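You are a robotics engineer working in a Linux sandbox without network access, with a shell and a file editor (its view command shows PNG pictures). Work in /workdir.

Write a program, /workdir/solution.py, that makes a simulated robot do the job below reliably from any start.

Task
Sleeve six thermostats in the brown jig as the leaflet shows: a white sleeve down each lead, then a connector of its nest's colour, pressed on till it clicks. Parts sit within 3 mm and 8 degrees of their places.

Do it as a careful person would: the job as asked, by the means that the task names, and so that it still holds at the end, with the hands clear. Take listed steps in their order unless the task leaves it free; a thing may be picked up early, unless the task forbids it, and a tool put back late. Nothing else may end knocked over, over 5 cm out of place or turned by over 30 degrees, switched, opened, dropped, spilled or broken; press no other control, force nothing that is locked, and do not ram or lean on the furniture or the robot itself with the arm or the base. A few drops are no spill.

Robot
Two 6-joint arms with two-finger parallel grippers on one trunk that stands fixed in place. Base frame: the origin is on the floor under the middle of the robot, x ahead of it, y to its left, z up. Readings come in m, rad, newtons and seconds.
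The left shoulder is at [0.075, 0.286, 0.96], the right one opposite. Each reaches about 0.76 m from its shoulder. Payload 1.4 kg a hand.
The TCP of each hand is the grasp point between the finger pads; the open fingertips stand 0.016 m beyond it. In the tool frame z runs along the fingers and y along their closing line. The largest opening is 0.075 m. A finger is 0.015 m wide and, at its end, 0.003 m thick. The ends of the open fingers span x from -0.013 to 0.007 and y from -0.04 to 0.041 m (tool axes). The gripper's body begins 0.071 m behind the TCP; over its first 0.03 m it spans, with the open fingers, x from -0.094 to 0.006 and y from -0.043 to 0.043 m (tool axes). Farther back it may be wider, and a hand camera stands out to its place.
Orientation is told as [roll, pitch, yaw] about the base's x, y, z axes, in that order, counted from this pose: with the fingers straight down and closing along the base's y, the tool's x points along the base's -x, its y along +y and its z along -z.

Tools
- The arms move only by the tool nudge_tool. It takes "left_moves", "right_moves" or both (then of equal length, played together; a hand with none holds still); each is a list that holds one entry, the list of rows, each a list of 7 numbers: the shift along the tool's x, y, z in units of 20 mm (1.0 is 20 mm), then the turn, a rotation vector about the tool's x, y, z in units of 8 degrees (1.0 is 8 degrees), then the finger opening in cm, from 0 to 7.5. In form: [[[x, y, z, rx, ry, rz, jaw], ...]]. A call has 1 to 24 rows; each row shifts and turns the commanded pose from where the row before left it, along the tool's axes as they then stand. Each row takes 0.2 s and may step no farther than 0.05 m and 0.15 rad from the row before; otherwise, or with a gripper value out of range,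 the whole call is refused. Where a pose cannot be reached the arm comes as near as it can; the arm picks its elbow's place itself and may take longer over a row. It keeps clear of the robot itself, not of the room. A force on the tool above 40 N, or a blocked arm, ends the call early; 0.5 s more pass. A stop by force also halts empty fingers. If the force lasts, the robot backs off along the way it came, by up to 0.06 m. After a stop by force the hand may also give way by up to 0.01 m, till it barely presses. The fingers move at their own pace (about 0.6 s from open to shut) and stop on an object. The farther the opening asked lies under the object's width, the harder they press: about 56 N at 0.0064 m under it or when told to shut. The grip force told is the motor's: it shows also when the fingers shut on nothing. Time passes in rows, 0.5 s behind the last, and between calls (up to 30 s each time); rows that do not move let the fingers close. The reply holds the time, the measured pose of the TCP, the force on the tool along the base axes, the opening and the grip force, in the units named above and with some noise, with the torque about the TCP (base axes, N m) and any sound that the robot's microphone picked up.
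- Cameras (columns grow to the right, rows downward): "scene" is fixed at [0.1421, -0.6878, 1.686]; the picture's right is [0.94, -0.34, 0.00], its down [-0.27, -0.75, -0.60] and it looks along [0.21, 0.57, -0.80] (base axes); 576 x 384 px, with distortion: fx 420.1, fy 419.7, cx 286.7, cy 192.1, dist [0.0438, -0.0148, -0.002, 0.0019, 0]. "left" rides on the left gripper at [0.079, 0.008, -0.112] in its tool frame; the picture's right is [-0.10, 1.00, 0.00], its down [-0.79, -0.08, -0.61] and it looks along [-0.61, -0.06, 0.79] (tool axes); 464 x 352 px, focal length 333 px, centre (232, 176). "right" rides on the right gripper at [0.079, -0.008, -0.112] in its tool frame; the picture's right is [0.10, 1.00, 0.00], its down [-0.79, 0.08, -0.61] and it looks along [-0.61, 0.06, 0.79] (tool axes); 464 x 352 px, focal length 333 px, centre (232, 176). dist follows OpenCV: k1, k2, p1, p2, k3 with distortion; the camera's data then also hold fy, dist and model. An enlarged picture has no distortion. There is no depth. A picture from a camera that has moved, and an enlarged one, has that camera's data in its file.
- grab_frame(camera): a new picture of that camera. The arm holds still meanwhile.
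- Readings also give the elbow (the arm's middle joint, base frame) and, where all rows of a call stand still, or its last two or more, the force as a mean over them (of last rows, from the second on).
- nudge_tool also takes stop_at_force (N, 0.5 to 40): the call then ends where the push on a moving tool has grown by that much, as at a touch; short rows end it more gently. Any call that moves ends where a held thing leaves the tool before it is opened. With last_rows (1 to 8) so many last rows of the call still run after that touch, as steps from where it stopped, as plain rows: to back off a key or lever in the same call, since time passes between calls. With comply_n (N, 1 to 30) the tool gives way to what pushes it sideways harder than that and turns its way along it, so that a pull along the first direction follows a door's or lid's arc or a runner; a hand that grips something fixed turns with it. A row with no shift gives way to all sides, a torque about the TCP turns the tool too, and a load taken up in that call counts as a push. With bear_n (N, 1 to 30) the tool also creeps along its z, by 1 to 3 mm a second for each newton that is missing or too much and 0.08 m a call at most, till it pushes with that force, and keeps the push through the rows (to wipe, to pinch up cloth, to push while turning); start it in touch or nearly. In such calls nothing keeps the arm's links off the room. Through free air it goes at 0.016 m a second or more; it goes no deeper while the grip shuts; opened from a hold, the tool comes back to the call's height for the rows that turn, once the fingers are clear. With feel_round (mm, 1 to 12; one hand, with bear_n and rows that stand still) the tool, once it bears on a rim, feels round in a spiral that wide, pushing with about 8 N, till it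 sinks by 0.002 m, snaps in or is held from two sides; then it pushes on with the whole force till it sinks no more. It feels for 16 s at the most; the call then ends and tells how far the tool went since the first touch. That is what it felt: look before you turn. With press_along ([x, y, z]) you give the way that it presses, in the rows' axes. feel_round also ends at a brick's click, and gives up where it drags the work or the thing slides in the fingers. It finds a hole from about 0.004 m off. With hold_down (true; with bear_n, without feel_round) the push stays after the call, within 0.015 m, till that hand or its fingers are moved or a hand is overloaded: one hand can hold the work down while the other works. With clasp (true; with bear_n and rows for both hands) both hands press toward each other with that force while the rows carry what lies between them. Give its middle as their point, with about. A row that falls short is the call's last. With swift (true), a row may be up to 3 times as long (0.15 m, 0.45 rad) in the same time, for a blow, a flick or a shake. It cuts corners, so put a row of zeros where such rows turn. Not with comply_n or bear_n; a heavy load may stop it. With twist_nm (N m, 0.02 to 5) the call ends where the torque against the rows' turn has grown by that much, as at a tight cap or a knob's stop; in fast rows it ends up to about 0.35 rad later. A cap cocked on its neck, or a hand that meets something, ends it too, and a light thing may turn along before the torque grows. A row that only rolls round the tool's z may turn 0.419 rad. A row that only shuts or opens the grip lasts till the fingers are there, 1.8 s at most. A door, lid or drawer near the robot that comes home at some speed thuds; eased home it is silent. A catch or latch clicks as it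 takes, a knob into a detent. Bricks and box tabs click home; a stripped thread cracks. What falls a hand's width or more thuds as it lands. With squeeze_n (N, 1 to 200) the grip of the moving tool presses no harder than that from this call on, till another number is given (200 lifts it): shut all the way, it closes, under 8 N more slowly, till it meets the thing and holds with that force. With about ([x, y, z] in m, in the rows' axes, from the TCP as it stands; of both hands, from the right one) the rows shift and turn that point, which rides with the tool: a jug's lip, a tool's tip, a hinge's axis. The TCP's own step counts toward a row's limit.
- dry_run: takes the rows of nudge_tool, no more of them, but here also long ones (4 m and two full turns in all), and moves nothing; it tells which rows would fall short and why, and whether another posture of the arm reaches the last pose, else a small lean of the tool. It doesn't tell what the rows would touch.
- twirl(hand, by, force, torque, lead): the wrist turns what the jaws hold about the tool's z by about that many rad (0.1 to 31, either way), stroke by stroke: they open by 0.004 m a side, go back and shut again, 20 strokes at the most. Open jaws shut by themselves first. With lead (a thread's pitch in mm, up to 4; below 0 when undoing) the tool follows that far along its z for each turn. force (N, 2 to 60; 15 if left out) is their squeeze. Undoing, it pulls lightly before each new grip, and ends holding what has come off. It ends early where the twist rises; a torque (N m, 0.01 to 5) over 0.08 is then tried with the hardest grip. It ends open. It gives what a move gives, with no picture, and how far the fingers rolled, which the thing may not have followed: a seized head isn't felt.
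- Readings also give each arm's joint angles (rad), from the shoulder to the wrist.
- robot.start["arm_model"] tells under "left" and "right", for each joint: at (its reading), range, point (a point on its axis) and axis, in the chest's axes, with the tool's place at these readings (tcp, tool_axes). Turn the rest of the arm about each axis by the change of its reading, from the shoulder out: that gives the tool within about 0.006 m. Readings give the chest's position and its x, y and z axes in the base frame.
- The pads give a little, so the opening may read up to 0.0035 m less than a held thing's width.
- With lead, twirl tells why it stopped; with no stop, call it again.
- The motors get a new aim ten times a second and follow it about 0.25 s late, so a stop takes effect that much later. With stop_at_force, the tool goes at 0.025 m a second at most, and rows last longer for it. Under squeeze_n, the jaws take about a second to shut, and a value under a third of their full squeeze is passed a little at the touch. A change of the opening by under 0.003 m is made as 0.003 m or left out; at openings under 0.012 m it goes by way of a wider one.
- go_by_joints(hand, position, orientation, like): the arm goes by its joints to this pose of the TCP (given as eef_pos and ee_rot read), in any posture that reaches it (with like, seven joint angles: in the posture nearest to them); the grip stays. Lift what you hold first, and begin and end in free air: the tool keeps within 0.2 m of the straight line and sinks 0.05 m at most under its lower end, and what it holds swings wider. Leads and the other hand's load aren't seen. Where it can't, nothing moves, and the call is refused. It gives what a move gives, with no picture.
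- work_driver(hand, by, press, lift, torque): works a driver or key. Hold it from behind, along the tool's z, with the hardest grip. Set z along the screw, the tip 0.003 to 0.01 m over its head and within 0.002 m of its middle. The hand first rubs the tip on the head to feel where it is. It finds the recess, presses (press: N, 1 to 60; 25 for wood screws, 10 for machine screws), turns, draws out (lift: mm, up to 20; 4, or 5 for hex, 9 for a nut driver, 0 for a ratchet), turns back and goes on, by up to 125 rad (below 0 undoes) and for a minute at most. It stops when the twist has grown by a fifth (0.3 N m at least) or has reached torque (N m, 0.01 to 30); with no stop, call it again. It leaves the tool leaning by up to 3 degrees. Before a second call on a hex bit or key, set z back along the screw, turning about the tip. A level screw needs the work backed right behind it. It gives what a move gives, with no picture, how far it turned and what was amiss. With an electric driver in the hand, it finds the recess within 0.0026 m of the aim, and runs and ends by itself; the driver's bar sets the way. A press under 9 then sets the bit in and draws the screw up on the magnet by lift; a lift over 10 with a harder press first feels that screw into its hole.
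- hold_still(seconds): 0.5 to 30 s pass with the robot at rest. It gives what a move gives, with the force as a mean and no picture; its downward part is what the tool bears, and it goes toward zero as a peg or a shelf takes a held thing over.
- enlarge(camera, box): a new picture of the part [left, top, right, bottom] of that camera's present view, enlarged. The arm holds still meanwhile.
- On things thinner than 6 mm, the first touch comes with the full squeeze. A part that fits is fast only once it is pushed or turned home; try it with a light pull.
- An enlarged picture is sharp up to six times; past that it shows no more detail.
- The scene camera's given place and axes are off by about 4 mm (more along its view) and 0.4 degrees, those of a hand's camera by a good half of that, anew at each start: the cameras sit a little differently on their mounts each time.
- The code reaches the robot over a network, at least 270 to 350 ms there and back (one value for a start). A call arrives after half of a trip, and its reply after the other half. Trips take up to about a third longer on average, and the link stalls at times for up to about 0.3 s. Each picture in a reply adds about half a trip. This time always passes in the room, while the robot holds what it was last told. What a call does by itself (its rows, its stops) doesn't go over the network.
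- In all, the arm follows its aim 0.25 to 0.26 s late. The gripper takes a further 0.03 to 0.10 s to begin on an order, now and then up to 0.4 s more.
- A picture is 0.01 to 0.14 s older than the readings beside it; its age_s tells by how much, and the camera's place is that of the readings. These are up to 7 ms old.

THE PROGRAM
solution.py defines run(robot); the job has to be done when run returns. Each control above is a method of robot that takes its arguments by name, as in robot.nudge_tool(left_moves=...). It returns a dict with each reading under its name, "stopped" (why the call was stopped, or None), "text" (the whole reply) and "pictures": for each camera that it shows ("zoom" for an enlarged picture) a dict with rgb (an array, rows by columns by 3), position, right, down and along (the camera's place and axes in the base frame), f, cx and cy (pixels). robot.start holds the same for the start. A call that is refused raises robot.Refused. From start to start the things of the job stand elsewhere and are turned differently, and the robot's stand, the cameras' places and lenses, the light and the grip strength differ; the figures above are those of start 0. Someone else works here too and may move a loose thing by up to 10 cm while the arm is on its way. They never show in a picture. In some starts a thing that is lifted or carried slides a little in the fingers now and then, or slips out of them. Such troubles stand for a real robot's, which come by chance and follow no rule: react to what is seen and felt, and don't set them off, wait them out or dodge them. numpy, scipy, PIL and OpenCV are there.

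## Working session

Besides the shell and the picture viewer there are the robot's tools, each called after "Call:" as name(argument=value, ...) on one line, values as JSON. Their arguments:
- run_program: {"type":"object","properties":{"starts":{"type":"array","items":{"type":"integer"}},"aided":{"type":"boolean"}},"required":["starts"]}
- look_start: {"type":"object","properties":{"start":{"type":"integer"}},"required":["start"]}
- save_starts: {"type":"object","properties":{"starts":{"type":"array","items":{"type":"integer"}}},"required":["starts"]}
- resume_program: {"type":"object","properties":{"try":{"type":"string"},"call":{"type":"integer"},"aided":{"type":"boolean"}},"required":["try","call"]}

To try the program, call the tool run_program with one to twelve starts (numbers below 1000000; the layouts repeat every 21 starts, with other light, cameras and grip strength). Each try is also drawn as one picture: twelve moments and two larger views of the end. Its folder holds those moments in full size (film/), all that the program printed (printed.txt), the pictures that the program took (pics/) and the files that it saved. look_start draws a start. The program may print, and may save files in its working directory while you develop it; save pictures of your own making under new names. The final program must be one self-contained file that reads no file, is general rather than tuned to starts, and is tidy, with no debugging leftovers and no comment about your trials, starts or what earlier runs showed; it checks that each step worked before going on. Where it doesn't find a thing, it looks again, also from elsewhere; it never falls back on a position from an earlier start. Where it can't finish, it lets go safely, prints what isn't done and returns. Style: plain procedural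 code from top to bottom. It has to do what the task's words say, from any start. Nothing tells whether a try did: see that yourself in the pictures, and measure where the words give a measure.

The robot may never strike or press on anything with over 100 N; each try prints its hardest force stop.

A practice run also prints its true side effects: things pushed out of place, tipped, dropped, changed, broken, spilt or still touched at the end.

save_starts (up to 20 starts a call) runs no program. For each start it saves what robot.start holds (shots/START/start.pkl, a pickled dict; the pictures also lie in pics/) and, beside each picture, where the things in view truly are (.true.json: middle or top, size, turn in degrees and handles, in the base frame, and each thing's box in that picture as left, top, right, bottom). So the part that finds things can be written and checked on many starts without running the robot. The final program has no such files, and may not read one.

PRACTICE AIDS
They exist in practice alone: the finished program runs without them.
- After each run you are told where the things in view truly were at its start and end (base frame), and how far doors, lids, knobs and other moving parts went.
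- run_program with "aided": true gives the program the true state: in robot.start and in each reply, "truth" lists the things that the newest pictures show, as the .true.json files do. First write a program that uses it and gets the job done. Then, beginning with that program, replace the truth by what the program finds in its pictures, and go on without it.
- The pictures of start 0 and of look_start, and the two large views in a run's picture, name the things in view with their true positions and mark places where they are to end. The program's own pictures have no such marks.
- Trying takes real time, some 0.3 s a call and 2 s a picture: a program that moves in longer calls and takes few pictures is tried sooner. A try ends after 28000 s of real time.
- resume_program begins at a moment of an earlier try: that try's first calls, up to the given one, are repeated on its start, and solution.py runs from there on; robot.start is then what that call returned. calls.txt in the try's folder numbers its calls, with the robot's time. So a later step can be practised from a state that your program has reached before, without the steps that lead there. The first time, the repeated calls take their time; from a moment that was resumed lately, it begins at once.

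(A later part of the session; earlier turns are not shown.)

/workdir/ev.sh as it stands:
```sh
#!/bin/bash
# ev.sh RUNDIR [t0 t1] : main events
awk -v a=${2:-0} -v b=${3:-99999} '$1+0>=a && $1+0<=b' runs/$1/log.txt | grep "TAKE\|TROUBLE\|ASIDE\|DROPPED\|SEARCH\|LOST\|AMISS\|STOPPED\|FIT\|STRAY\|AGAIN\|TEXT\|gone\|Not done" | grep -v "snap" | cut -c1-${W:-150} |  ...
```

Call:
run_program(starts=[2022,2023,2024,2025,2027,2031,2032,2033,2020,2018,2028,2035])

```text
start 2022: the program ran to its end; ended at 2593 s after 1513 calls; force stops 0; side effects: none; picture: runs/040_start2022/film.png
truly, at the start (base frame, m): stiff-lead thermostat middle [0.722, -0.36, 0.787], turned -72.0 degrees; short sleeve middle [0.229, -0.601, 0.777], turned -135.0 degrees; stiff-lead thermostat middle [0.48, -0.465, 0.787], turned -39.0 degrees; short sleeve middle [0.199, -0.631, 0.777], turned -135.0 degrees; stiff-lead thermostat middle [0.461, -0.006, 0.787], turned -2.0 degrees; short sleeve middle [0.17, -0.66, 0.777], turned -135.0 degrees; stiff-lead thermostat middle [0.277, -0.161, 0.787], turned 94.0 degrees; short sleeve middle [0.26, -0.632, 0.777], turned -135.0 degrees; stiff-lead thermostat middle [0.356, -0.482, 0.787], turned 49.0 degrees; short sleeve middle [0.231, -0.662, 0.777], turned -135.0 degrees; stiff-lead thermostat middle [0.659, -0.355, 0.787], turned 50.0 degrees; short sleeve middle [0.201, -0.692, 0.777], turned -135.0 degrees; red connector middle [0.206, -0.394, 0.745], turned -166.0 degrees; blue connector middle [0.283, -0.599, 0.744], turned 59.0 degrees; yellow connector middle [0.224, -0.743, 0.745], turned -46.0 degrees; blue connector middle [0.079, -0.554, 0.745], turned -60.0 degrees
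truly, at the end (base frame, m): stiff-lead thermostat middle [0.722, -0.358, 0.787], turned -73.0 degrees; short sleeve middle [0.258, -0.499, 0.791], turned -112.0 degrees; stiff-lead thermostat middle [0.393, -0.363, 0.796], turned -134.0 degrees; short sleeve middle [0.428, -0.327, 0.791], turned -131.0 degrees; stiff-lead thermostat middle [0.36, -0.396, 0.796], turned -135.0 degrees; short sleeve middle [0.36, -0.396, 0.791], turned -120.0 degrees; stiff-lead thermostat middle [0.257, -0.498, 0.796], turned -135.0 degrees; short sleeve middle [0.394, -0.363, 0.791], turned -125.0 degrees; stiff-lead thermostat middle [0.428, -0.328, 0.796], turned -135.0 degrees; short sleeve middle [0.231, -0.661, 0.777], turned -122.0 degrees; stiff-lead thermostat middle [0.292, -0.464, 0.796], turned -135.0 degrees; short sleeve middle [0.292, -0.464, 0.791], turned -118.0 degrees; red connector middle [0.428, -0.328, 0.845], turned 118.0 degrees; blue connector middle [0.393, -0.363, 0.845], turned -37.0 degrees; yellow connector middle [0.257, -0.499, 0.845], turned -157.0 degrees; red connector middle [0.292, -0.464, 0.845], turned 30.0 degrees
cpu 288 nests [3, 3, 3, 0, 3, 3] good 15 troubles 19 lost 2 amiss 0 clock 2593 aside 5

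start 2023: the program ran to its end; ended at 3186 s after 1864 calls; force stops 2, the hardest at 42 N; side effects: none; picture: runs/040_start2023/film.png
truly, at the start (base frame, m): stiff-lead thermostat middle [0.29, -0.164, 0.787], turned 11.0 degrees; short sleeve middle [0.264, -0.495, 0.777], turned -135.0 degrees; stiff-lead thermostat middle [0.537, -0.147, 0.787], turned 94.0 degrees; short sleeve middle [0.235, -0.525, 0.777], turned -135.0 degrees; stiff-lead thermostat middle [0.456, -0.055, 0.787], turned 6.0 degrees; stiff-lead thermostat middle [0.583, -0.271, 0.787], turned 112.0 degrees; short sleeve middle [0.296, -0.526, 0.777], turned -135.0 degrees; stiff-lead thermostat middle [0.64, -0.006, 0.787], turned 114.0 degrees; short sleeve middle [0.266, -0.556, 0.777], turned -135.0 degrees; stiff-lead thermostat middle [0.516, 0.013, 0.787], turned 106.0 degrees; short sleeve middle [0.236, -0.585, 0.777], turned -135.0 degrees; red connector middle [0.434, -0.234, 0.759], turned -176.0 degrees; yellow connector middle [0.389, -0.37, 0.745], turned -105.0 degrees; blue connector middle [0.219, -0.298, 0.745], turned 141.0 degrees; red connector middle [0.462, -0.418, 0.745], turned 27.0 degrees; sleeving leaflet middle [0.589, -0.494, 0.873], turned -135.0 degrees
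truly, at the end (base frame, m): stiff-lead thermostat middle [0.359, -0.32, 0.799], turned -1.0 degrees; short sleeve middle [0.395, -0.289, 0.791], turned -97.0 degrees; stiff-lead thermostat middle [0.463, -0.223, 0.796], turned -136.0 degrees; short sleeve middle [0.293, -0.392, 0.791], turned -172.0 degrees; stiff-lead thermostat middle [0.395, -0.29, 0.796], turned -135.0 degrees; short sleeve middle [0.43, -0.257, 0.791], turned 11.0 degrees; stiff-lead thermostat middle [0.43, -0.257, 0.796], turned -135.0 degrees; short sleeve middle [0.36, -0.321, 0.794], turned -16.0 degrees; stiff-lead thermostat middle [0.327, -0.358, 0.796], turned -135.0 degrees; short sleeve middle [0.327, -0.359, 0.791], turned -147.0 degrees; stiff-lead thermostat middle [0.293, -0.392, 0.796], turned -135.0 degrees; short sleeve middle [0.462, -0.223, 0.791], turned -110.0 degrees; red connector middle [0.463, -0.223, 0.845], turned 166.0 degrees; blue connector middle [0.35, -0.311, 0.846], turned -151.0 degrees; yellow connector middle [0.395, -0.29, 0.845], turned 145.0 degrees; blue connector middle [0.429, -0.257, 0.845], turned 134.0 degrees
cpu 319 nests [3, 3, 3, 3, 3, 3] good 17 troubles 8 lost 0 amiss 11 clock 3185 aside 6

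start 2024: the program ran to its end; ended at 2479 s after 1456 calls; force stops 0; side effects: none; picture: runs/040_start2024/film.png
truly, at the start (base frame, m): stiff-lead thermostat middle [0.398, -0.087, 0.787], turned -73.0 degrees; short sleeve middle [0.37, -0.389, 0.777], turned -135.0 degrees; stiff-lead thermostat middle [0.711, -0.039, 0.787], turned -40.0 degrees; short sleeve middle [0.341, -0.419, 0.777], turned -135.0 degrees; stiff-lead thermostat middle [0.732, 0.037, 0.787], turned -150.0 degrees; short sleeve middle [0.311, -0.448, 0.777], turned -135.0 degrees; stiff-lead thermostat middle [0.495, -0.293, 0.787], turned 16.0 degrees; short sleeve middle [0.402, -0.42, 0.777], turned -135.0 degrees; stiff-lead thermostat middle [0.488, 0.05, 0.787], turned 66.0 degrees; short sleeve middle [0.372, -0.45, 0.777], turned -135.0 degrees; stiff-lead thermostat middle [0.664, -0.099, 0.787], turned 120.0 degrees; short sleeve middle [0.342, -0.479, 0.777], turned -135.0 degrees; red connector middle [0.517, -0.141, 0.759], turned -54.0 degrees; blue connector middle [0.329, -0.283, 0.745], turned 110.0 degrees; yellow connector middle [0.415, -0.353, 0.745], turned -143.0 degrees; blue connector middle [0.412, -0.468, 0.745], turned 54.0 degrees
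truly, at the end (base frame, m): stiff-lead thermostat middle [0.502, -0.185, 0.796], turned -135.0 degrees; short sleeve middle [0.536, -0.151, 0.791], turned -70.0 degrees; stiff-lead thermostat middle [0.468, -0.218, 0.796], turned -135.0 degrees; short sleeve middle [0.4, -0.286, 0.791], turned -89.0 degrees; stiff-lead thermostat middle [0.57, -0.117, 0.796], turned -135.0 degrees; short sleeve middle [0.57, -0.117, 0.791], turned -121.0 degrees; stiff-lead thermostat middle [0.4, -0.286, 0.796], turned -135.0 degrees; short sleeve middle [0.502, -0.185, 0.791], turned -96.0 degrees; stiff-lead thermostat middle [0.434, -0.252, 0.796], turned -135.0 degrees; short sleeve middle [0.434, -0.252, 0.791], turned -119.0 degrees; stiff-lead thermostat middle [0.535, -0.15, 0.796], turned -135.0 degrees; short sleeve middle [0.468, -0.218, 0.791], turned -161.0 degrees; red connector middle [0.57, -0.117, 0.845], turned 81.0 degrees; blue connector middle [0.535, -0.15, 0.845], turned 155.0 degrees; yellow connector middle [0.502, -0.185, 0.845], turned 172.0 degrees; blue connector middle [0.467, -0.218, 0.845], turned 148.0 degrees
cpu 272 nests [3, 3, 3, 3, 3, 3] good 18 troubles 5 lost 0 amiss 1 clock 2479 aside 6

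start 2025: the program ran to its end; ended at 2101 s after 1196 calls; force stops 0; side effects: none; picture: runs/040_start2025/film.png
truly, at the start (base frame, m): stiff-lead thermostat middle [0.615, 0.074, 0.787], turned 51.0 degrees; stiff-lead thermostat middle [0.297, 0.27, 0.787], turned 110.0 degrees; stiff-lead thermostat middle [0.357, 0.251, 0.787], turned -29.0 degrees; stiff-lead thermostat middle [0.449, 0.357, 0.787], turned -147.0 degrees; stiff-lead thermostat middle [0.636, 0.307, 0.787], turned -2.0 degrees; stiff-lead thermostat middle [0.551, 0.224, 0.787], turned 9.0 degrees; red connector middle [0.521, -0.115, 0.745], turned 24.0 degrees; blue connector middle [0.488, -0.314, 0.745], turned 81.0 degrees; yellow connector middle [0.554, -0.128, 0.745], turned 167.0 degrees; blue connector middle [0.561, -0.289, 0.745], turned -74.0 degrees; red connector middle [0.377, 0.004, 0.745], turned 94.0 degrees; yellow connector middle [0.651, -0.226, 0.745], turned -102.0 degrees; red stop ring middle [0.503, 0.516, 0.766], turned -90.0 degrees; adjusting spindle middle [0.551, 0.516, 0.768], turned -90.0 degrees
truly, at the end (base frame, m): stiff-lead thermostat middle [0.485, -0.022, 0.796], turned -90.0 degrees; short sleeve middle [0.485, -0.071, 0.791], turned -22.0 degrees; stiff-lead thermostat middle [0.485, -0.07, 0.796], turned -90.0 degrees; stiff-lead thermostat middle [0.485, 0.171, 0.796], turned -90.0 degrees; stiff-lead thermostat middle [0.485, 0.123, 0.796], turned -90.0 degrees; short sleeve middle [0.486, -0.022, 0.791], turned -38.0 degrees; stiff-lead thermostat middle [0.486, 0.027, 0.796], turned -90.0 degrees; stiff-lead thermostat middle [0.485, 0.074, 0.796], turned -90.0 degrees; red connector middle [0.485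, -0.022, 0.845], turned 180.0 degrees; blue connector middle [0.485, 0.027, 0.845], turned 176.0 degrees; yellow connector middle [0.485, -0.07, 0.845], turned 150.0 degrees; ceramic spacer middle [0.455, 0.516, 0.767], turned -90.0 degrees; ceramic spacer middle [0.455, 0.56, 0.767], turned -90.0 degrees; ceramic spacer middle [0.455, 0.604, 0.767], turned -90.0 degrees; red stop ring middle [0.503, 0.516, 0.766], turned -90.0 degrees; adjusting spindle middle [0.551, 0.516, 0.768], turned -90.0 degrees
cpu 168 nests [3, 3, 3, 3, 3, 3] good 18 troubles 0 lost 0 amiss 0 clock 2100 aside 2

start 2027: the program ran to its end; ended at 2434 s after 1405 calls; force stops 1, the hardest at 510 N; side effects: none; picture: runs/040_start2027/film.png
truly, at the start (base frame, m): stiff-lead thermostat middle [0.397, -0.465, 0.787], turned 124.0 degrees; short sleeve middle [0.229, -0.53, 0.777], turned -135.0 degrees; stiff-lead thermostat middle [0.497, -0.154, 0.787], turned -165.0 degrees; short sleeve middle [0.199, -0.56, 0.777], turned -135.0 degrees; stiff-lead thermostat middle [0.417, -0.057, 0.787], turned 78.0 degrees; short sleeve middle [0.17, -0.59, 0.777], turned -135.0 degrees; stiff-lead thermostat middle [0.368, -0.085, 0.787], turned -158.0 degrees; short sleeve middle [0.26, -0.561, 0.777], turned -135.0 degrees; stiff-lead thermostat middle [0.307, -0.177, 0.787], turned 161.0 degrees; short sleeve middle [0.231, -0.591, 0.777], turned -135.0 degrees; stiff-lead thermostat middle [0.41, -0.147, 0.787], turned -100.0 degrees; short sleeve middle [0.201, -0.621, 0.777], turned -135.0 degrees; red connector middle [0.356, -0.574, 0.745], turned 93.0 degrees; blue connector middle [0.359, -0.226, 0.745], turned 129.0 degrees; yellow connector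 middle [0.226, -0.351, 0.745], turned 57.0 degrees; blue connector middle [0.382, -0.515, 0.745], turned -89.0 degrees
truly, at the end (base frame, m): stiff-lead thermostat middle [0.208, -0.404, 0.755], turned -115.0 degrees; short sleeve middle [0.394, -0.293, 0.791], turned -176.0 degrees; stiff-lead thermostat middle [0.326, -0.36, 0.796], turned -135.0 degrees; short sleeve middle [0.325, -0.36, 0.791], turned -19.0 degrees; stiff-lead thermostat middle [0.292, -0.394, 0.796], turned -135.0 degrees; short sleeve middle [0.427, -0.259, 0.791], turned -124.0 degrees; stiff-lead thermostat middle [0.36, -0.325, 0.796], turned -135.0 degrees; short sleeve middle [0.292, -0.395, 0.791], turned 138.0 degrees; stiff-lead thermostat middle [0.428, -0.259, 0.796], turned -135.0 degrees; short sleeve middle [0.206, -0.403, 0.754], turned 70.0 degrees; stiff-lead thermostat middle [0.394, -0.293, 0.796], turned -135.0 degrees; short sleeve middle [0.36, -0.325, 0.791], turned -104.0 degrees; red connector middle [0.428, -0.259, 0.845], turned 167.0 degrees; blue connector middle [0.394, -0.292, 0.845], turned 137.0 degrees; yellow connector middle [0.36, -0.325, 0.845], turned 113.0 degrees; blue connector middle [0.326, -0.359, 0.845], turned 118.0 degrees
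cpu 229 nests [3, 3, 3, 3, 3, 2] good 17 troubles 26 lost 0 amiss 1 clock 2434 aside 3

start 2031: the program ran to its end; ended at 100 s after 48 calls; force stops 0; side effects: none; picture: runs/040_start2031/film.png
truly, at the start (base frame, m): stiff-lead thermostat middle [0.512, -0.122, 0.787], turned 23.0 degrees; short sleeve middle [0.229, -0.53, 0.777], turned -135.0 degrees; stiff-lead thermostat middle [0.562, -0.296, 0.787], turned -49.0 degrees; short sleeve middle [0.199, -0.56, 0.777], turned -135.0 degrees; stiff-lead thermostat middle [0.449, -0.424, 0.787], turned -83.0 degrees; short sleeve middle [0.17, -0.59, 0.777], turned -135.0 degrees; stiff-lead thermostat middle [0.618, -0.205, 0.787], turned -113.0 degrees; short sleeve middle [0.26, -0.561, 0.777], turned -135.0 degrees; stiff-lead thermostat middle [0.389, 0.007, 0.787], turned -4.0 degrees; short sleeve middle [0.231, -0.591, 0.777], turned -135.0 degrees; stiff-lead thermostat middle [0.648, -0.131, 0.787], turned -88.0 degrees; short sleeve middle [0.201, -0.621, 0.777], turned -135.0 degrees; red connector middle [0.067, -0.478, 0.745], turned -38.0 degrees; blue connector middle [0.307, -0.574, 0.745], turned 119.0 degrees; yellow connector middle [0.352, -0.326, 0.756], turned -83.0 degrees; blue connector middle [0.119, -0.644, 0.745], turned 180.0 degrees
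truly, at the end (base frame, m): stiff-lead thermostat middle [0.512, -0.122, 0.787], turned 23.0 degrees; short sleeve middle [0.229, -0.53, 0.777], turned -135.0 degrees; stiff-lead thermostat middle [0.562, -0.296, 0.787], turned -49.0 degrees; short sleeve middle [0.199, -0.56, 0.777], turned -135.0 degrees; stiff-lead thermostat middle [0.449, -0.424, 0.787], turned -83.0 degrees; short sleeve middle [0.17, -0.59, 0.777], turned -135.0 degrees; stiff-lead thermostat middle [0.618, -0.205, 0.787], turned -113.0 degrees; short sleeve middle [0.26, -0.561, 0.777], turned -135.0 degrees; stiff-lead thermostat middle [0.389, 0.007, 0.787], turned -4.0 degrees; short sleeve middle [0.231, -0.591, 0.777], turned -135.0 degrees; stiff-lead thermostat middle [0.648, -0.131, 0.787], turned -88.0 degrees; short sleeve middle [0.201, -0.621, 0.777], turned -135.0 degrees; red connector middle [0.067, -0.478, 0.745], turned -38.0 degrees; blue connector middle [0.307, -0.574, 0.745], turned 119.0 degrees; yellow connector middle [0.352, -0.326, 0.756], turned -83.0 degrees; blue connector middle [0.119, -0.644, 0.745], turned 180.0 degrees
cpu 7 nests [0, 0, 0, 0, 0, 0] good 0 troubles 3 lost 0 amiss 0 clock 98 aside 0

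start 2032: the program ran to its end; ended at 2458 s after 1409 calls; force stops 0; side effects: none; picture: runs/040_start2032/film.png
truly, at the start (base frame, m): stiff-lead thermostat middle [0.57, 0.049, 0.787], turned -11.0 degrees; short sleeve middle [0.537, -0.313, 0.777], turned -90.0 degrees; short sleeve middle [0.537, -0.355, 0.777], turned -90.0 degrees; stiff-lead thermostat middle [0.541, 0.169, 0.787], turned -140.0 degrees; short sleeve middle [0.537, -0.397, 0.777], turned -90.0 degrees; stiff-lead thermostat middle [0.518, 0.267, 0.787], turned 97.0 degrees; short sleeve middle [0.581, -0.313, 0.777], turned -90.0 degrees; stiff-lead thermostat middle [0.544, 0.115, 0.787], turned 40.0 degrees; short sleeve middle [0.581, -0.355, 0.777], turned -90.0 degrees; stiff-lead thermostat middle [0.361, 0.015, 0.787], turned -40.0 degrees; short sleeve middle [0.581, -0.397, 0.777], turned -90.0 degrees; red connector middle [0.62, -0.106, 0.745], turned -132.0 degrees; blue connector middle [0.355, -0.155, 0.745], turned 125.0 degrees; yellow connector middle [0.394, -0.409, 0.745], turned 59.0 degrees; blue connector middle [0.44, -0.07, 0.745], turned 56.0 degrees; red connector middle [0.523, -0.185, 0.744], turned -83.0 degrees
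truly, at the end (base frame, m): stiff-lead thermostat middle [0.486, 0.021, 0.796], turned -90.0 degrees; short sleeve middle [0.484, -0.219, 0.791], turned -38.0 degrees; stiff-lead thermostat middle [0.485, -0.172, 0.796], turned -90.0 degrees; short sleeve middle [0.486, -0.123, 0.791], turned -15.0 degrees; stiff-lead thermostat middle [0.484, -0.075, 0.796], turned -90.0 degrees; short sleeve middle [0.485, -0.028, 0.791], turned -39.0 degrees; stiff-lead thermostat middle [0.485, -0.219, 0.796], turned -90.0 degrees; short sleeve middle [0.485, -0.075, 0.791], turned -134.0 degrees; stiff-lead thermostat middle [0.486, -0.028, 0.796], turned -90.0 degrees; short sleeve middle [0.484, -0.172, 0.791], turned -60.0 degrees; stiff-lead thermostat middle [0.486, -0.123, 0.796], turned -90.0 degrees; short sleeve middle [0.485, 0.021, 0.791], turned -47.0 degrees; red connector middle [0.485, -0.172, 0.845], turned 152.0 degrees; blue connector middle [0.486, -0.124, 0.845], turned 155.0 degrees; yellow connector middle [0.484, -0.219, 0.845], turned 148.0 degrees; blue connector middle [0.486, -0.028, 0.845], turned 128.0 degrees
cpu 229 nests [3, 3, 3, 3, 3, 3] good 18 troubles 3 lost 0 amiss 1 clock 2458 aside 5

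start 2033: the program ran to its end; ended at 2081 s after 1242 calls; force stops 0; side effects: none; picture: runs/040_start2033/film.png
truly, at the start (base frame, m): stiff-lead thermostat middle [0.452, -0.355, 0.787], turned -80.0 degrees; short sleeve middle [0.3, -0.46, 0.777], turned -135.0 degrees; stiff-lead thermostat middle [0.725, -0.207, 0.787], turned -111.0 degrees; short sleeve middle [0.27, -0.489, 0.777], turned -135.0 degrees; stiff-lead thermostat middle [0.354, -0.1, 0.787], turned 120.0 degrees; short sleeve middle [0.24, -0.519, 0.777], turned -135.0 degrees; stiff-lead thermostat middle [0.603, -0.139, 0.787], turned 138.0 degrees; short sleeve middle [0.331, -0.491, 0.777], turned -135.0 degrees; stiff-lead thermostat middle [0.486, -0.026, 0.787], turned -86.0 degrees; short sleeve middle [0.301, -0.52, 0.777], turned -135.0 degrees; stiff-lead thermostat middle [0.549, -0.056, 0.787], turned 155.0 degrees; short sleeve middle [0.272, -0.55, 0.777], turned -135.0 degrees; red connector middle [0.316, -0.278, 0.745], turned 17.0 degrees; blue connector middle [0.215, -0.579, 0.745], turned -77.0 degrees; yellow connector middle [0.524, -0.34, 0.745], turned -2.0 degrees; blue connector middle [0.353, -0.265, 0.745], turned -41.0 degrees
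truly, at the end (base frame, m): stiff-lead thermostat middle [0.498, -0.187, 0.796], turned -135.0 degrees; short sleeve middle [0.499, -0.187, 0.791], turned -153.0 degrees; stiff-lead thermostat middle [0.328, -0.357, 0.796], turned -135.0 degrees; short sleeve middle [0.465, -0.222, 0.791], turned -57.0 degrees; stiff-lead thermostat middle [0.431, -0.256, 0.796], turned -135.0 degrees; short sleeve middle [0.396, -0.288, 0.791], turned -102.0 degrees; stiff-lead thermostat middle [0.465, -0.222, 0.796], turned -135.0 degrees; short sleeve middle [0.43, -0.256, 0.791], turned -112.0 degrees; stiff-lead thermostat middle [0.363, -0.323, 0.796], turned -135.0 degrees; short sleeve middle [0.328, -0.358, 0.791], turned -151.0 degrees; stiff-lead thermostat middle [0.397, -0.289, 0.796], turned -135.0 degrees; short sleeve middle [0.363, -0.322, 0.791], turned -98.0 degrees; red connector middle [0.498, -0.187, 0.845], turned 134.0 degrees; blue connector middle [0.396, -0.289, 0.845], turned -138.0 degrees; yellow connector middle [0.431, -0.256, 0.845], turned 72.0 degrees; blue connector middle [0.465, -0.222, 0.845], turned 135.0 degrees
cpu 221 nests [3, 3, 3, 3, 3, 3] good 18 troubles 5 lost 0 amiss 0 clock 2081 aside 4

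start 2020: the program ran to its end; ended at 2369 s after 1368 calls; force stops 0; side effects: none; picture: runs/040_start2020/film.png
truly, at the start (base frame, m): stiff-lead thermostat middle [0.536, 0.358, 0.787], turned 132.0 degrees; stiff-lead thermostat middle [0.522, 0.188, 0.787], turned 20.0 degrees; stiff-lead thermostat middle [0.65, 0.205, 0.787], turned -178.0 degrees; short sleeve middle [0.537, -0.297, 0.777], turned -90.0 degrees; stiff-lead thermostat middle [0.418, -0.081, 0.787], turned 47.0 degrees; stiff-lead thermostat middle [0.518, 0.285, 0.787], turned 154.0 degrees; stiff-lead thermostat middle [0.392, 0.077, 0.787], turned 115.0 degrees; short sleeve middle [0.581, -0.297, 0.777], turned -90.0 degrees; red connector middle [0.438, 0.087, 0.745], turned -16.0 degrees; blue connector middle [0.601, -0.149, 0.745], turned -14.0 degrees; yellow connector middle [0.535, -0.352, 0.745], turned -65.0 degrees; blue connector middle [0.4, -0.285, 0.745], turned 24.0 degrees; red connector middle [0.512, -0.387, 0.745], turned -101.0 degrees; yellow connector middle [0.361, -0.077, 0.745], turned 89.0 degrees; ceramic spacer middle [0.455, 0.466, 0.767], turned -90.0 degrees; red stop ring middle [0.503, 0.466, 0.766], turned -90.0 degrees
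truly, at the end (base frame, m): stiff-lead thermostat middle [0.485, -0.12, 0.796], turned -90.0 degrees; stiff-lead thermostat middle [0.486, 0.072, 0.796], turned -90.0 degrees; stiff-lead thermostat middle [0.486, -0.024, 0.796], turned -90.0 degrees; short sleeve middle [0.485, -0.121, 0.791], turned -21.0 degrees; stiff-lead thermostat middle [0.486, -0.072, 0.796], turned -90.0 degrees; short sleeve middle [0.485, -0.073, 0.791], turned -82.0 degrees; stiff-lead thermostat middle [0.486, 0.12, 0.796], turned -90.0 degrees; short sleeve middle [0.486, -0.025, 0.791], turned -110.0 degrees; stiff-lead thermostat middle [0.486, 0.024, 0.796], turned -90.0 degrees; red connector middle [0.486, -0.073, 0.845], turned -168.0 degrees; yellow connector middle [0.485, -0.12, 0.845], turned 166.0 degrees; blue connector middle [0.485, -0.024, 0.845], turned -171.0 degrees; yellow connector middle [0.485, 0.024, 0.845], turned 163.0 degrees; ceramic spacer middle [0.455, 0.466, 0.767], turned -90.0 degrees; ceramic spacer middle [0.455, 0.51, 0.767], turned -90.0 degrees; ceramic spacer middle [0.455, 0.554, 0.767], turned -90.0 degrees
cpu 236 nests [3, 3, 3, 3, 3, 3] good 18 troubles 6 lost 0 amiss 1 clock 2369 aside 3

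start 2018: the program ran to its end; ended at 2270 s after 1282 calls; force stops 0; side effects: none; picture: runs/040_start2018/film.png
truly, at the start (base frame, m): stiff-lead thermostat middle [0.469, 0.213, 0.787], turned -51.0 degrees; short sleeve middle [0.537, -0.213, 0.777], turned -90.0 degrees; stiff-lead thermostat middle [0.554, 0.103, 0.787], turned 153.0 degrees; short sleeve middle [0.537, -0.255, 0.777], turned -90.0 degrees; stiff-lead thermostat middle [0.558, -0.068, 0.787], turned 0.0 degrees; stiff-lead thermostat middle [0.588, 0.231, 0.787], turned -131.0 degrees; short sleeve middle [0.581, -0.213, 0.777], turned -90.0 degrees; stiff-lead thermostat middle [0.4, 0.379, 0.787], turned 1.0 degrees; short sleeve middle [0.581, -0.255, 0.777], turned -90.0 degrees; stiff-lead thermostat middle [0.357, 0.28, 0.787], turned 65.0 degrees; short sleeve middle [0.581, -0.297, 0.777], turned -90.0 degrees; red connector middle [0.401, -0.013, 0.745], turned 156.0 degrees; blue connector middle [0.457, -0.028, 0.759], turned 146.0 degrees; yellow connector middle [0.425, 0.018, 0.745], turned 133.0 degrees; blue connector middle [0.627, -0.265, 0.745], turned 72.0 degrees; red connector middle [0.519, -0.395, 0.745], turned -171.0 degrees
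truly, at the end (base frame, m): stiff-lead thermostat middle [0.486, 0.12, 0.796], turned -90.0 degrees; short sleeve middle [0.485, -0.071, 0.791], turned -115.0 degrees; stiff-lead thermostat middle [0.486, 0.025, 0.796], turned -90.0 degrees; short sleeve middle [0.486, -0.119, 0.791], turned -97.0 degrees; stiff-lead thermostat middle [0.486, -0.119, 0.796], turned -90.0 degrees; short sleeve middle [0.486, 0.072, 0.791], turned -96.0 degrees; stiff-lead thermostat middle [0.485, 0.073, 0.796], turned -90.0 degrees; short sleeve middle [0.485, 0.024, 0.791], turned -67.0 degrees; stiff-lead thermostat middle [0.485, -0.071, 0.796], turned -90.0 degrees; short sleeve middle [0.484, -0.025, 0.791], turned -15.0 degrees; stiff-lead thermostat middle [0.485, -0.025, 0.796], turned -90.0 degrees; short sleeve middle [0.486, 0.12, 0.791], turned -58.0 degrees; red connector middle [0.486, 0.12, 0.845], turned 158.0 degrees; blue connector middle [0.485, 0.072, 0.845], turned -172.0 degrees; yellow connector middle [0.485, 0.024, 0.845], turned 168.0 degrees; blue connector middle [0.485, -0.024, 0.845], turned -179.0 degrees
cpu 210 nests [3, 3, 3, 3, 3, 3] good 18 troubles 2 lost 0 amiss 0 clock 2270 aside 3

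start 2028: the program ran to its end; ended at 2481 s after 1382 calls; force stops 0; side effects: none; picture: runs/040_start2028/film.png
truly, at the start (base frame, m): stiff-lead thermostat middle [0.307, 0.108, 0.787], turned -115.0 degrees; short sleeve middle [0.537, -0.163, 0.777], turned -90.0 degrees; stiff-lead thermostat middle [0.408, 0.174, 0.787], turned 16.0 degrees; short sleeve middle [0.537, -0.205, 0.777], turned -90.0 degrees; stiff-lead thermostat middle [0.571, 0.04, 0.787], turned 90.0 degrees; stiff-lead thermostat middle [0.637, 0.113, 0.787], turned 116.0 degrees; short sleeve middle [0.581, -0.163, 0.777], turned -90.0 degrees; stiff-lead thermostat middle [0.654, 0.402, 0.787], turned -85.0 degrees; short sleeve middle [0.581, -0.205, 0.777], turned -90.0 degrees; stiff-lead thermostat middle [0.532, 0.327, 0.787], turned 8.0 degrees; short sleeve middle [0.581, -0.247, 0.777], turned -90.0 degrees; red connector middle [0.58, -0.13, 0.745], turned -127.0 degrees; blue connector middle [0.468, -0.074, 0.758], turned -25.0 degrees; yellow connector middle [0.582, -0.304, 0.745], turned -152.0 degrees; blue connector middle [0.582, -0.051, 0.745], turned 49.0 degrees; red connector middle [0.46, 0.04, 0.759], turned 154.0 degrees
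truly, at the end (base frame, m): stiff-lead thermostat middle [0.486, 0.074, 0.796], turned -90.0 degrees; short sleeve middle [0.485, -0.022, 0.791], turned -25.0 degrees; stiff-lead thermostat middle [0.485, 0.026, 0.796], turned -90.0 degrees; short sleeve middle [0.485, 0.026, 0.791], turned -52.0 degrees; stiff-lead thermostat middle [0.485, 0.171, 0.796], turned -90.0 degrees; short sleeve middle [0.485, 0.121, 0.791], turned -51.0 degrees; stiff-lead thermostat middle [0.485, 0.122, 0.796], turned -90.0 degrees; short sleeve middle [0.485, -0.07, 0.791], turned -52.0 degrees; stiff-lead thermostat middle [0.486, -0.023, 0.796], turned -90.0 degrees; short sleeve middle [0.486, 0.074, 0.791], turned -52.0 degrees; stiff-lead thermostat middle [0.485, -0.071, 0.796], turned -90.0 degrees; short sleeve middle [0.485, 0.17, 0.791], turned -139.0 degrees; red connector middle [0.485, -0.023, 0.845], turned 109.0 degrees; blue connector middle [0.485, 0.122, 0.845], turned -165.0 degrees; yellow connector middle [0.485, -0.07, 0.845], turned -177.0 degrees; blue connector middle [0.485, 0.026, 0.845], turned 151.0 degrees
cpu 215 nests [3, 3, 3, 3, 3, 3] good 18 troubles 1 lost 0 amiss 0 clock 2481 aside 6

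start 2035: the program ran to its end; ended at 2324 s after 1276 calls; force stops 0; side effects: none; picture: runs/040_start2035/film.png
truly, at the start (base frame, m): stiff-lead thermostat middle [0.434, 0.179, 0.787], turned -177.0 degrees; short sleeve middle [0.537, -0.213, 0.777], turned -90.0 degrees; stiff-lead thermostat middle [0.367, 0.225, 0.787], turned -89.0 degrees; short sleeve middle [0.537, -0.255, 0.777], turned -90.0 degrees; stiff-lead thermostat middle [0.358, -0.046, 0.787], turned -176.0 degrees; short sleeve middle [0.537, -0.297, 0.777], turned -90.0 degrees; stiff-lead thermostat middle [0.372, 0.031, 0.787], turned -82.0 degrees; short sleeve middle [0.581, -0.213, 0.777], turned -90.0 degrees; stiff-lead thermostat middle [0.417, 0.073, 0.787], turned -93.0 degrees; short sleeve middle [0.581, -0.255, 0.777], turned -90.0 degrees; stiff-lead thermostat middle [0.663, 0.287, 0.787], turned 33.0 degrees; short sleeve middle [0.581, -0.297, 0.777], turned -90.0 degrees; red connector middle [0.547, -0.168, 0.745], turned 144.0 degrees; blue connector middle [0.573, 0.054, 0.745], turned 117.0 degrees; yellow connector middle [0.558, -0.39, 0.745], turned 139.0 degrees; blue connector middle [0.483, -0.073, 0.753], turned 1.0 degrees
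truly, at the end (base frame, m): stiff-lead thermostat middle [0.485, 0.12, 0.796], turned -90.0 degrees; short sleeve middle [0.485, -0.12, 0.791], turned -83.0 degrees; stiff-lead thermostat middle [0.485, -0.12, 0.796], turned -90.0 degrees; short sleeve middle [0.486, -0.024, 0.791], turned -25.0 degrees; stiff-lead thermostat middle [0.485, -0.024, 0.796], turned -90.0 degrees; short sleeve middle [0.485, 0.12, 0.791], turned -86.0 degrees; stiff-lead thermostat middle [0.486, 0.024, 0.796], turned -90.0 degrees; short sleeve middle [0.486, 0.024, 0.791], turned -37.0 degrees; stiff-lead thermostat middle [0.485, 0.072, 0.796], turned -90.0 degrees; short sleeve middle [0.485, 0.071, 0.791], turned -67.0 degrees; stiff-lead thermostat middle [0.663, 0.287, 0.787], turned 33.0 degrees; short sleeve middle [0.581, -0.297, 0.777], turned -90.0 degrees; red connector middle [0.269, -0.074, 0.744], turned -149.0 degrees; blue connector middle [0.485, 0.072, 0.845], turned 88.0 degrees; yellow connector middle [0.485, -0.12, 0.846], turned 143.0 degrees; blue connector middle [0.483, -0.073, 0.753], turned 1.0 degrees
cpu 263 nests [3, 3, 3, 2, 0, 3] good 14 troubles 0 lost 0 amiss 0 clock 2324 aside 5
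```

```bash
cd /workdir; echo 2031; cut -c1-200 runs/040_start2031/log.txt | cut -c1-170 | tail -22; echo 2035; N=30 W=130 ./ev.sh 040_start2035 0 1000 | grep -v "FIT"; grep "Not done" runs/040_start2035/log.txt | cut -c1-200
```

```text
2031
   5.2 mount right [-2.81  0.15  3.93] [-0.02  0.26  0.02 -0.27]
  15.4 mount left [-1.75 -0.28  2.29] [ 0.03  0.32 -0.03 -0.31]
  20.5 jig [ 339.5  -338.39 5500.05] 0.91 [0.99 0.9  1.   0.93 0.   1.  ]
  28.1 jig [ 339.49 -338.41 5499.98] 0.91 [0.99 0.89 1.   0.93 0.   1.  ]
  38.0 jig [ 339.5  -338.39 5500.01] 0.91 [0.99 0.89 1.   0.93 0.   1.  ]
  45.6 jig [ 339.49 -338.4  5500.1 ] 0.9 [0.99 0.89 1.   0.93 0.   1.  ]
  45.6 TROUBLE: the jig was not found
A step failed: the jig was not found
  45.6 jig [ 339.47 -338.41 5500.02] 0.9 [0.99 0.89 1.   0.93 0.   1.  ]
  54.8 jig [ 339.49 -338.41 5500.04] 0.91 [0.99 0.89 1.   0.94 0.   1.  ]
  64.5 jig [ 339.49 -338.41 5500.16] 0.91 [0.99 0.89 1.   0.93 0.   1.  ]
  72.1 jig [ 339.48 -338.41 5500.01] 0.91 [0.99 0.89 1.   0.93 0.   1.  ]
  72.1 TROUBLE: the jig was not found
A step failed: the jig was not found
  72.1 jig [ 339.49 -338.4  5500.09] 0.91 [0.99 0.89 1.   0.93 0.   1.  ]
  81.2 jig [ 339.49 -338.41 5500.05] 0.91 [0.99 0.89 1.   0.94 0.   1.  ]
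  90.8 jig [ 339.48 -338.41 5500.12] 0.9 [0.99 0.89 1.   0.93 0.   1.  ]
  98.5 jig [ 339.48 -338.41 5500.07] 0.9 [0.99 0.89 1.   0.93 0.   1.  ]
  98.5 TROUBLE: the jig was not found
A step failed: the jig was not found
Not done: nest 1: thermostat missing; nest 1: sleeve missing; nest 1: connector missing; nest 2: thermostat missing; nest 2: sleeve missing; nest 2: connector missing; ne
2035
 106.7 TAKE connector yellow right cost 0.43 pitch -0.0 grip [14.41 -0.01 15.66] 20.0
 130.9 ASIDE connector [ 309.94 -174.54  747.5 ]
 181.0 TAKE connector red right cost 0.96 pitch 22.5 grip [-13.46  -0.    20.47] 20.0
 217.4 ASIDE connector [265.  -67.2 747.5]
 258.5 TAKE connector blue left cost 1.42 pitch 30.0 grip [-13.36   0.    22.  ] 20.0
 285.5 ASIDE connector [560.19 183.94 747.5 ]
 319.5 TAKE connector red right cost 0.23 pitch -15.0 grip [13.01 -0.   12.14] 20.0
 352.7 ASIDE connector [ 379.94 -174.59  747.5 ]
 385.1 TAKE thermostat yellow left cost 0.08 pitch 25.0 grip [ 0.  0. 35.] 22.4
 470.9 TAKE thermostat yellow left cost 0.23 pitch 25.0 grip [ 0.  0. 35.] 22.4
 543.4 TAKE thermostat yellow left cost 3.07 pitch 25.0 grip [ 0.  0. 35.] 22.4
 648.0 TAKE thermostat yellow left cost 5.95 pitch 25.0 grip [ 0.  0. 35.] 22.4
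 738.2 TAKE thermostat yellow right cost 6.87 pitch 32.5 grip [ 0.  0. 35.] 22.4
 819.0 SEARCH thermostat
 819.0 SEARCH thermostat
 819.0 SEARCH thermostat
 819.0 SEARCH thermostat
 819.0 SEARCH thermostat
 819.0 SEARCH thermostat
 819.0 SEARCH thermostat
 819.0 SEARCH thermostat
 819.0 SEARCH thermostat
 819.0 SEARCH thermostat
 819.0 SEARCH thermostat
 819.0 SEARCH thermostat
Not done: nest 4: connector missing; nest 5: thermostat missing; nest 5: sleeve missing; nest 5: connector missing
```

```bash
cd /workdir; sed -n 1,169p src/50_bench.py | grep -n "^def \|^[A-Z_]* = " ; grep -n "def find_leaflet" -A45 src/50_bench.py
```

```text
6:DOTS = np.array([(-21 * MM, y, 0) for y in NEST_Y])
7:JIG_EDGES = np.vstack([edge_box((-32 * MM, 24 * MM), (-156 * MM, 156 * MM), 0, (8, 50))]
10:HOLDER_EDGES = np.vstack([edge_box((-84 * MM, 84 * MM), (-62 * MM, 62 * MM), 0, (24, 18))]
15:def grid(xs, ys, z=0.0):
19:def level_frame(x, height):
23:def jig_score(view, pixels_of):
38:def find_jig(view):
62:def fit_level(view, edges, x, height, reaches):
68:def dot_colours(view):
73:def find_holder(view):
89:def leaflet_edges(inset):
95:def find_leaflet(view):
110:def moved_camera(view, x):
114:def locate_camera(view, doubt=1.5 * DEG):
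144:def calibrate_camera(arm):
95:def find_leaflet(view):
96-    """Place and heading of the leaflet that stands behind the jig, or None."""
97-    bench = np.median(sample(view["grey"], project(view, placed(world["jig"], edge_box((-0.06, 0.06), (-0.1, 0.2), -0.014, (9, 9))))))
98-    paper = cv2.GaussianBlur(ramp(view["rgb"].min(2) / bench, 1.4, 1.9), (0, 0), 1)
99-    x, y, angle = combinations(np.arange(0.08, 0.35, 0.01), np.arange(-0.3, 0.31, 0.015), np.arange(-24, 25, 4) * DEG)
100-    origins = placed(world["jig"], np.c_[x, y, np.full(len(x), TABLE - JIG_TOP)])
101-    axes = world["jig"][1] @ yawed(angle)
102-    inner, outer = (project(view, origins[:, None] + leaflet_edges(inset)[:, 0] @ axes.transpose(0, 2, 1)) for inset in (0.01, -0.01))
103-    score = ((sample(paper, inner) - sample(paper, outer)) * in_picture(view, outer)).mean(1)
104-    best = score.argmax()
105-    if score[best] < 0.25:
106-        return None
107-    return fit_level(view, leaflet_edges(0), np.r_[origins[best, :2], heading(axes[best, :, 0])], TABLE, (5, 3, 2))[0]
108-
109-
110-def moved_camera(view, x):
111-    return dict(view, pose=(view["pose"][0] + x[:3], turn(x[3:]) @ view["pose"][1]))
112-
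113-
114-def locate_camera(view, doubt=1.5 * DEG):
115-    """Correct a hand picture's camera pose by the jig in it. Tells whether that worked."""
116-    pixels = view["f"] * doubt
117-    reach = np.arange(-1, 1.01, min(0.25, view["f"] / 110 / pixels)) * pixels
118-    shifts = grid(reach, reach)[..., :2].reshape(-1, 1, 2)
119-    guesses = []
120-    for roll in np.arange(-(doubt // (2 * DEG)), doubt // (2 * DEG) + 1) * 2 * DEG:
121-        rolled = moved_camera(view, np.r_[0, 0, 0, roll * view["pose"][1][:, 2]])
122-        score = jig_score(view, lambda points: project(rolled, placed(world["jig"], points)) + shifts)
123-        score -= 0.02 * norm(shifts[:, 0]) / pixels
124-        swing = np.cross(rays(rolled, view["centre"] + shifts[score.argmax(), 0]), rolled["pose"][1][:, 2])
125-        guesses.append((score.max(), roll, turn_of(turn(swing) @ turn(roll * view["pose"][1][:, 2]))))
126-    score, _, spin = max(guesses)
127-    x = np.r_[0, 0, 0, spin if score > 0.3 else np.zeros(3)]
128-    edges = placed(world["jig"], JIG_EDGES)
129-    edges = edges[in_picture(view, project(moved_camera(view, x), edges[:, 0]), -20)]
130-    if len(edges) < 40:
131-        return False
132-    scale = view["f"] / 333
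133-    x, information, miss = fit_edges(view, lambda y: project(moved_camera(view, y), edges), x, np.r_[[0.01] * 3, [doubt] * 3],
134-                                     (8 * scale, 5 * scale, 3 * scale, 2 + scale / 2, 2))
135-    hits = np.sum(miss < 0.8 + 0.2 * scale)
136-    view["fit"] = (hits, np.sum(~np.isnan(miss)), x) #dbg
137-    if hits < 40 or hits < 0.5 * np.sum(~np.isnan(miss)):
138-        return False
139-    view["pose"], view["located"] = moved_camera(view, x)["pose"], True
140-    learn_errors(view["arm"], view["reading"], tool_of(view["arm"], view["pose"], view["arm"]["shift"]), information)
```

```bash
cd /workdir && ls && wc -l src/* && ls runs | tail -15 && cat ev.sh && cat ms.py && cat dv.py
```

```text
a1.py
a2.py
a3.py
a4.py
a5.py
a6.py
b1.py
b2.py
base.py
build.py
c1.py
c2.py
c3.py
c4.py
c5.py
c6.py
c7.py
c8.py
cam.py
core.py
dv.py
e1.py
e2.py
e3.py
e4.py
e5.py
e6.py
e7.py
e8.py
e9.py
ed.py
ev.sh
feat.npy
gh.py
gh2.py
kin.py
layouts.pkl
lg.sh
lib0.py
lr.sh
mk.sh
mk_layouts.py
mock.py
mock_extra.py
mocklog
mont.py
ms.py
p1.py
p2.py
p3.py
pics
runs
sh.py
shots
solution.py
src
src_bak1
src_bak2
src_bak3
src_bak4
src_bak5
src_bak6
start0
t1.py
t10.py
t11.py
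t12.py
t13.py
t2.py
t20.py
t21.py
t22.pkl
t22.py
t23.py
t24.pkl
t24.py
t25.py
t26.py
t27.py
t28.py
t29.py
t3.py
t4.py
t5.py
t6.py
t7.py
t8.py
t9.py
tr.py
tt.sh
x0.py
x1.py
x5.py
x6.py
x7.py
    38 src/00_head.py
    61 src/10_geom.py
    71 src/20_kin.py
   121 src/25_room.py
   245 src/30_move.py
   178 src/40_see.py
   169 src/50_bench.py
   237 src/60_parts.py
   331 src/62_survey.py
   206 src/63_strays.py
   418 src/65_plan.py
   211 src/70_handle.py
   353 src/75_fit.py
    95 src/80_start.py
   237 src/90_job.py
  2971 total
038_start1021
038_start1024
039_start1024
040_start2018
040_start2020
040_start2022
040_start2023
040_start2024
040_start2025
040_start2027
040_start2028
040_start2031
040_start2032
040_start2033
040_start2035
#!/bin/bash
# ev.sh RUNDIR [t0 t1] : main events
awk -v a=${2:-0} -v b=${3:-99999} '$1+0>=a && $1+0<=b' runs/$1/log.txt | grep "TAKE\|TROUBLE\|ASIDE\|DROPPED\|SEARCH\|LOST\|AMISS\|STOPPED\|FIT\|STRAY\|AGAIN\|TEXT\|gone\|Not done" | grep -v "snap" | cut -c1-${W:-150} | head -${N:-50}
# ms.py cols scale run:n run:a-b ...
import sys
exec(open('/workdir/dv.py').read())
cols=int(sys.argv[1]);sc=float(sys.argv[2]);ims=[]
for w in sys.argv[3:]:
    if ':' in w:r,w=w.split(':');r=r.replace('_','_start')
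    a,b=(w.split('-')+[w])[:2]
    for k in range(int(a),int(b)+1):
        v=load(r,k);ims.append(draw(v,scale=sc*464/v['rgb'].shape[1],flip=bool(v['arm']),gain=float(np.clip(110/np.percentile(v['grey'],70),1,2)),text='%s %d %s t=%.0f'%(r[-2:],k,v['arm']['side'] if v['arm'] else 'scene',v['clock'])))
sheet(ims,cols)
exec(open('/workdir/core.py').read())
from PIL import Image,ImageDraw
np.set_printoptions(linewidth=250,suppress=True,precision=2)
def load(run,n):
    d=pickle.load(open(f'/workdir/runs/{run}/v{n:03d}.pkl','rb'));world.update(d['world'])
    if d['arm']:
        a=d['arm'];a['sightings']=[];arms[a['side']]=a;v=hand_view(a,d['picture'])
    else:v=new_view(d['picture'],world['white'],world['scene'])
    v['n']=n;v['clock']=d['clock']
    return v
def draw(v,pts=(),lines=(),scale=2,flip=False,gain=1.0,text=None):
    im=Image.fromarray(np.clip(v['rgb']*gain,0,255).astype(np.uint8));im=im.resize((int(im.width*scale),int(im.height*scale)),Image.BICUBIC);d=ImageDraw.Draw(im)
    for P,c in pts:
        P=np.asarray(P);px=project(v,P) if P.shape[-1]==3 else P
        for u,w in (px.reshape(-1,2)+0.5)*scale-0.5:d.ellipse([u-1.2,w-1.2,u+1.2,w+1.2],fill=c)
    for P,c in lines:
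        P=np.asarray(P);px=project(v,P) if P.shape[-1]==3 else P
        d.line([tuple(q) for q in (px+0.5)*scale-0.5],fill=c)
    if flip:im=im.rotate(180)
    ImageDraw.Draw(im).text((3,3),str(text if text is not None else v.get('n','')),fill=(255,255,0))
    return im
def sheet(ims,cols=2,out='/workdir/pics/a.png'):
    w=max(i.width for i in ims);h=max(i.height for i in ims);W=Image.new('RGB',(w*min(cols,len(ims)),h*-(-len(ims)//cols)))
    for k,i in enumerate(ims):W.paste(i,(k%cols*w,k//cols*h))
    W.save(out)
```

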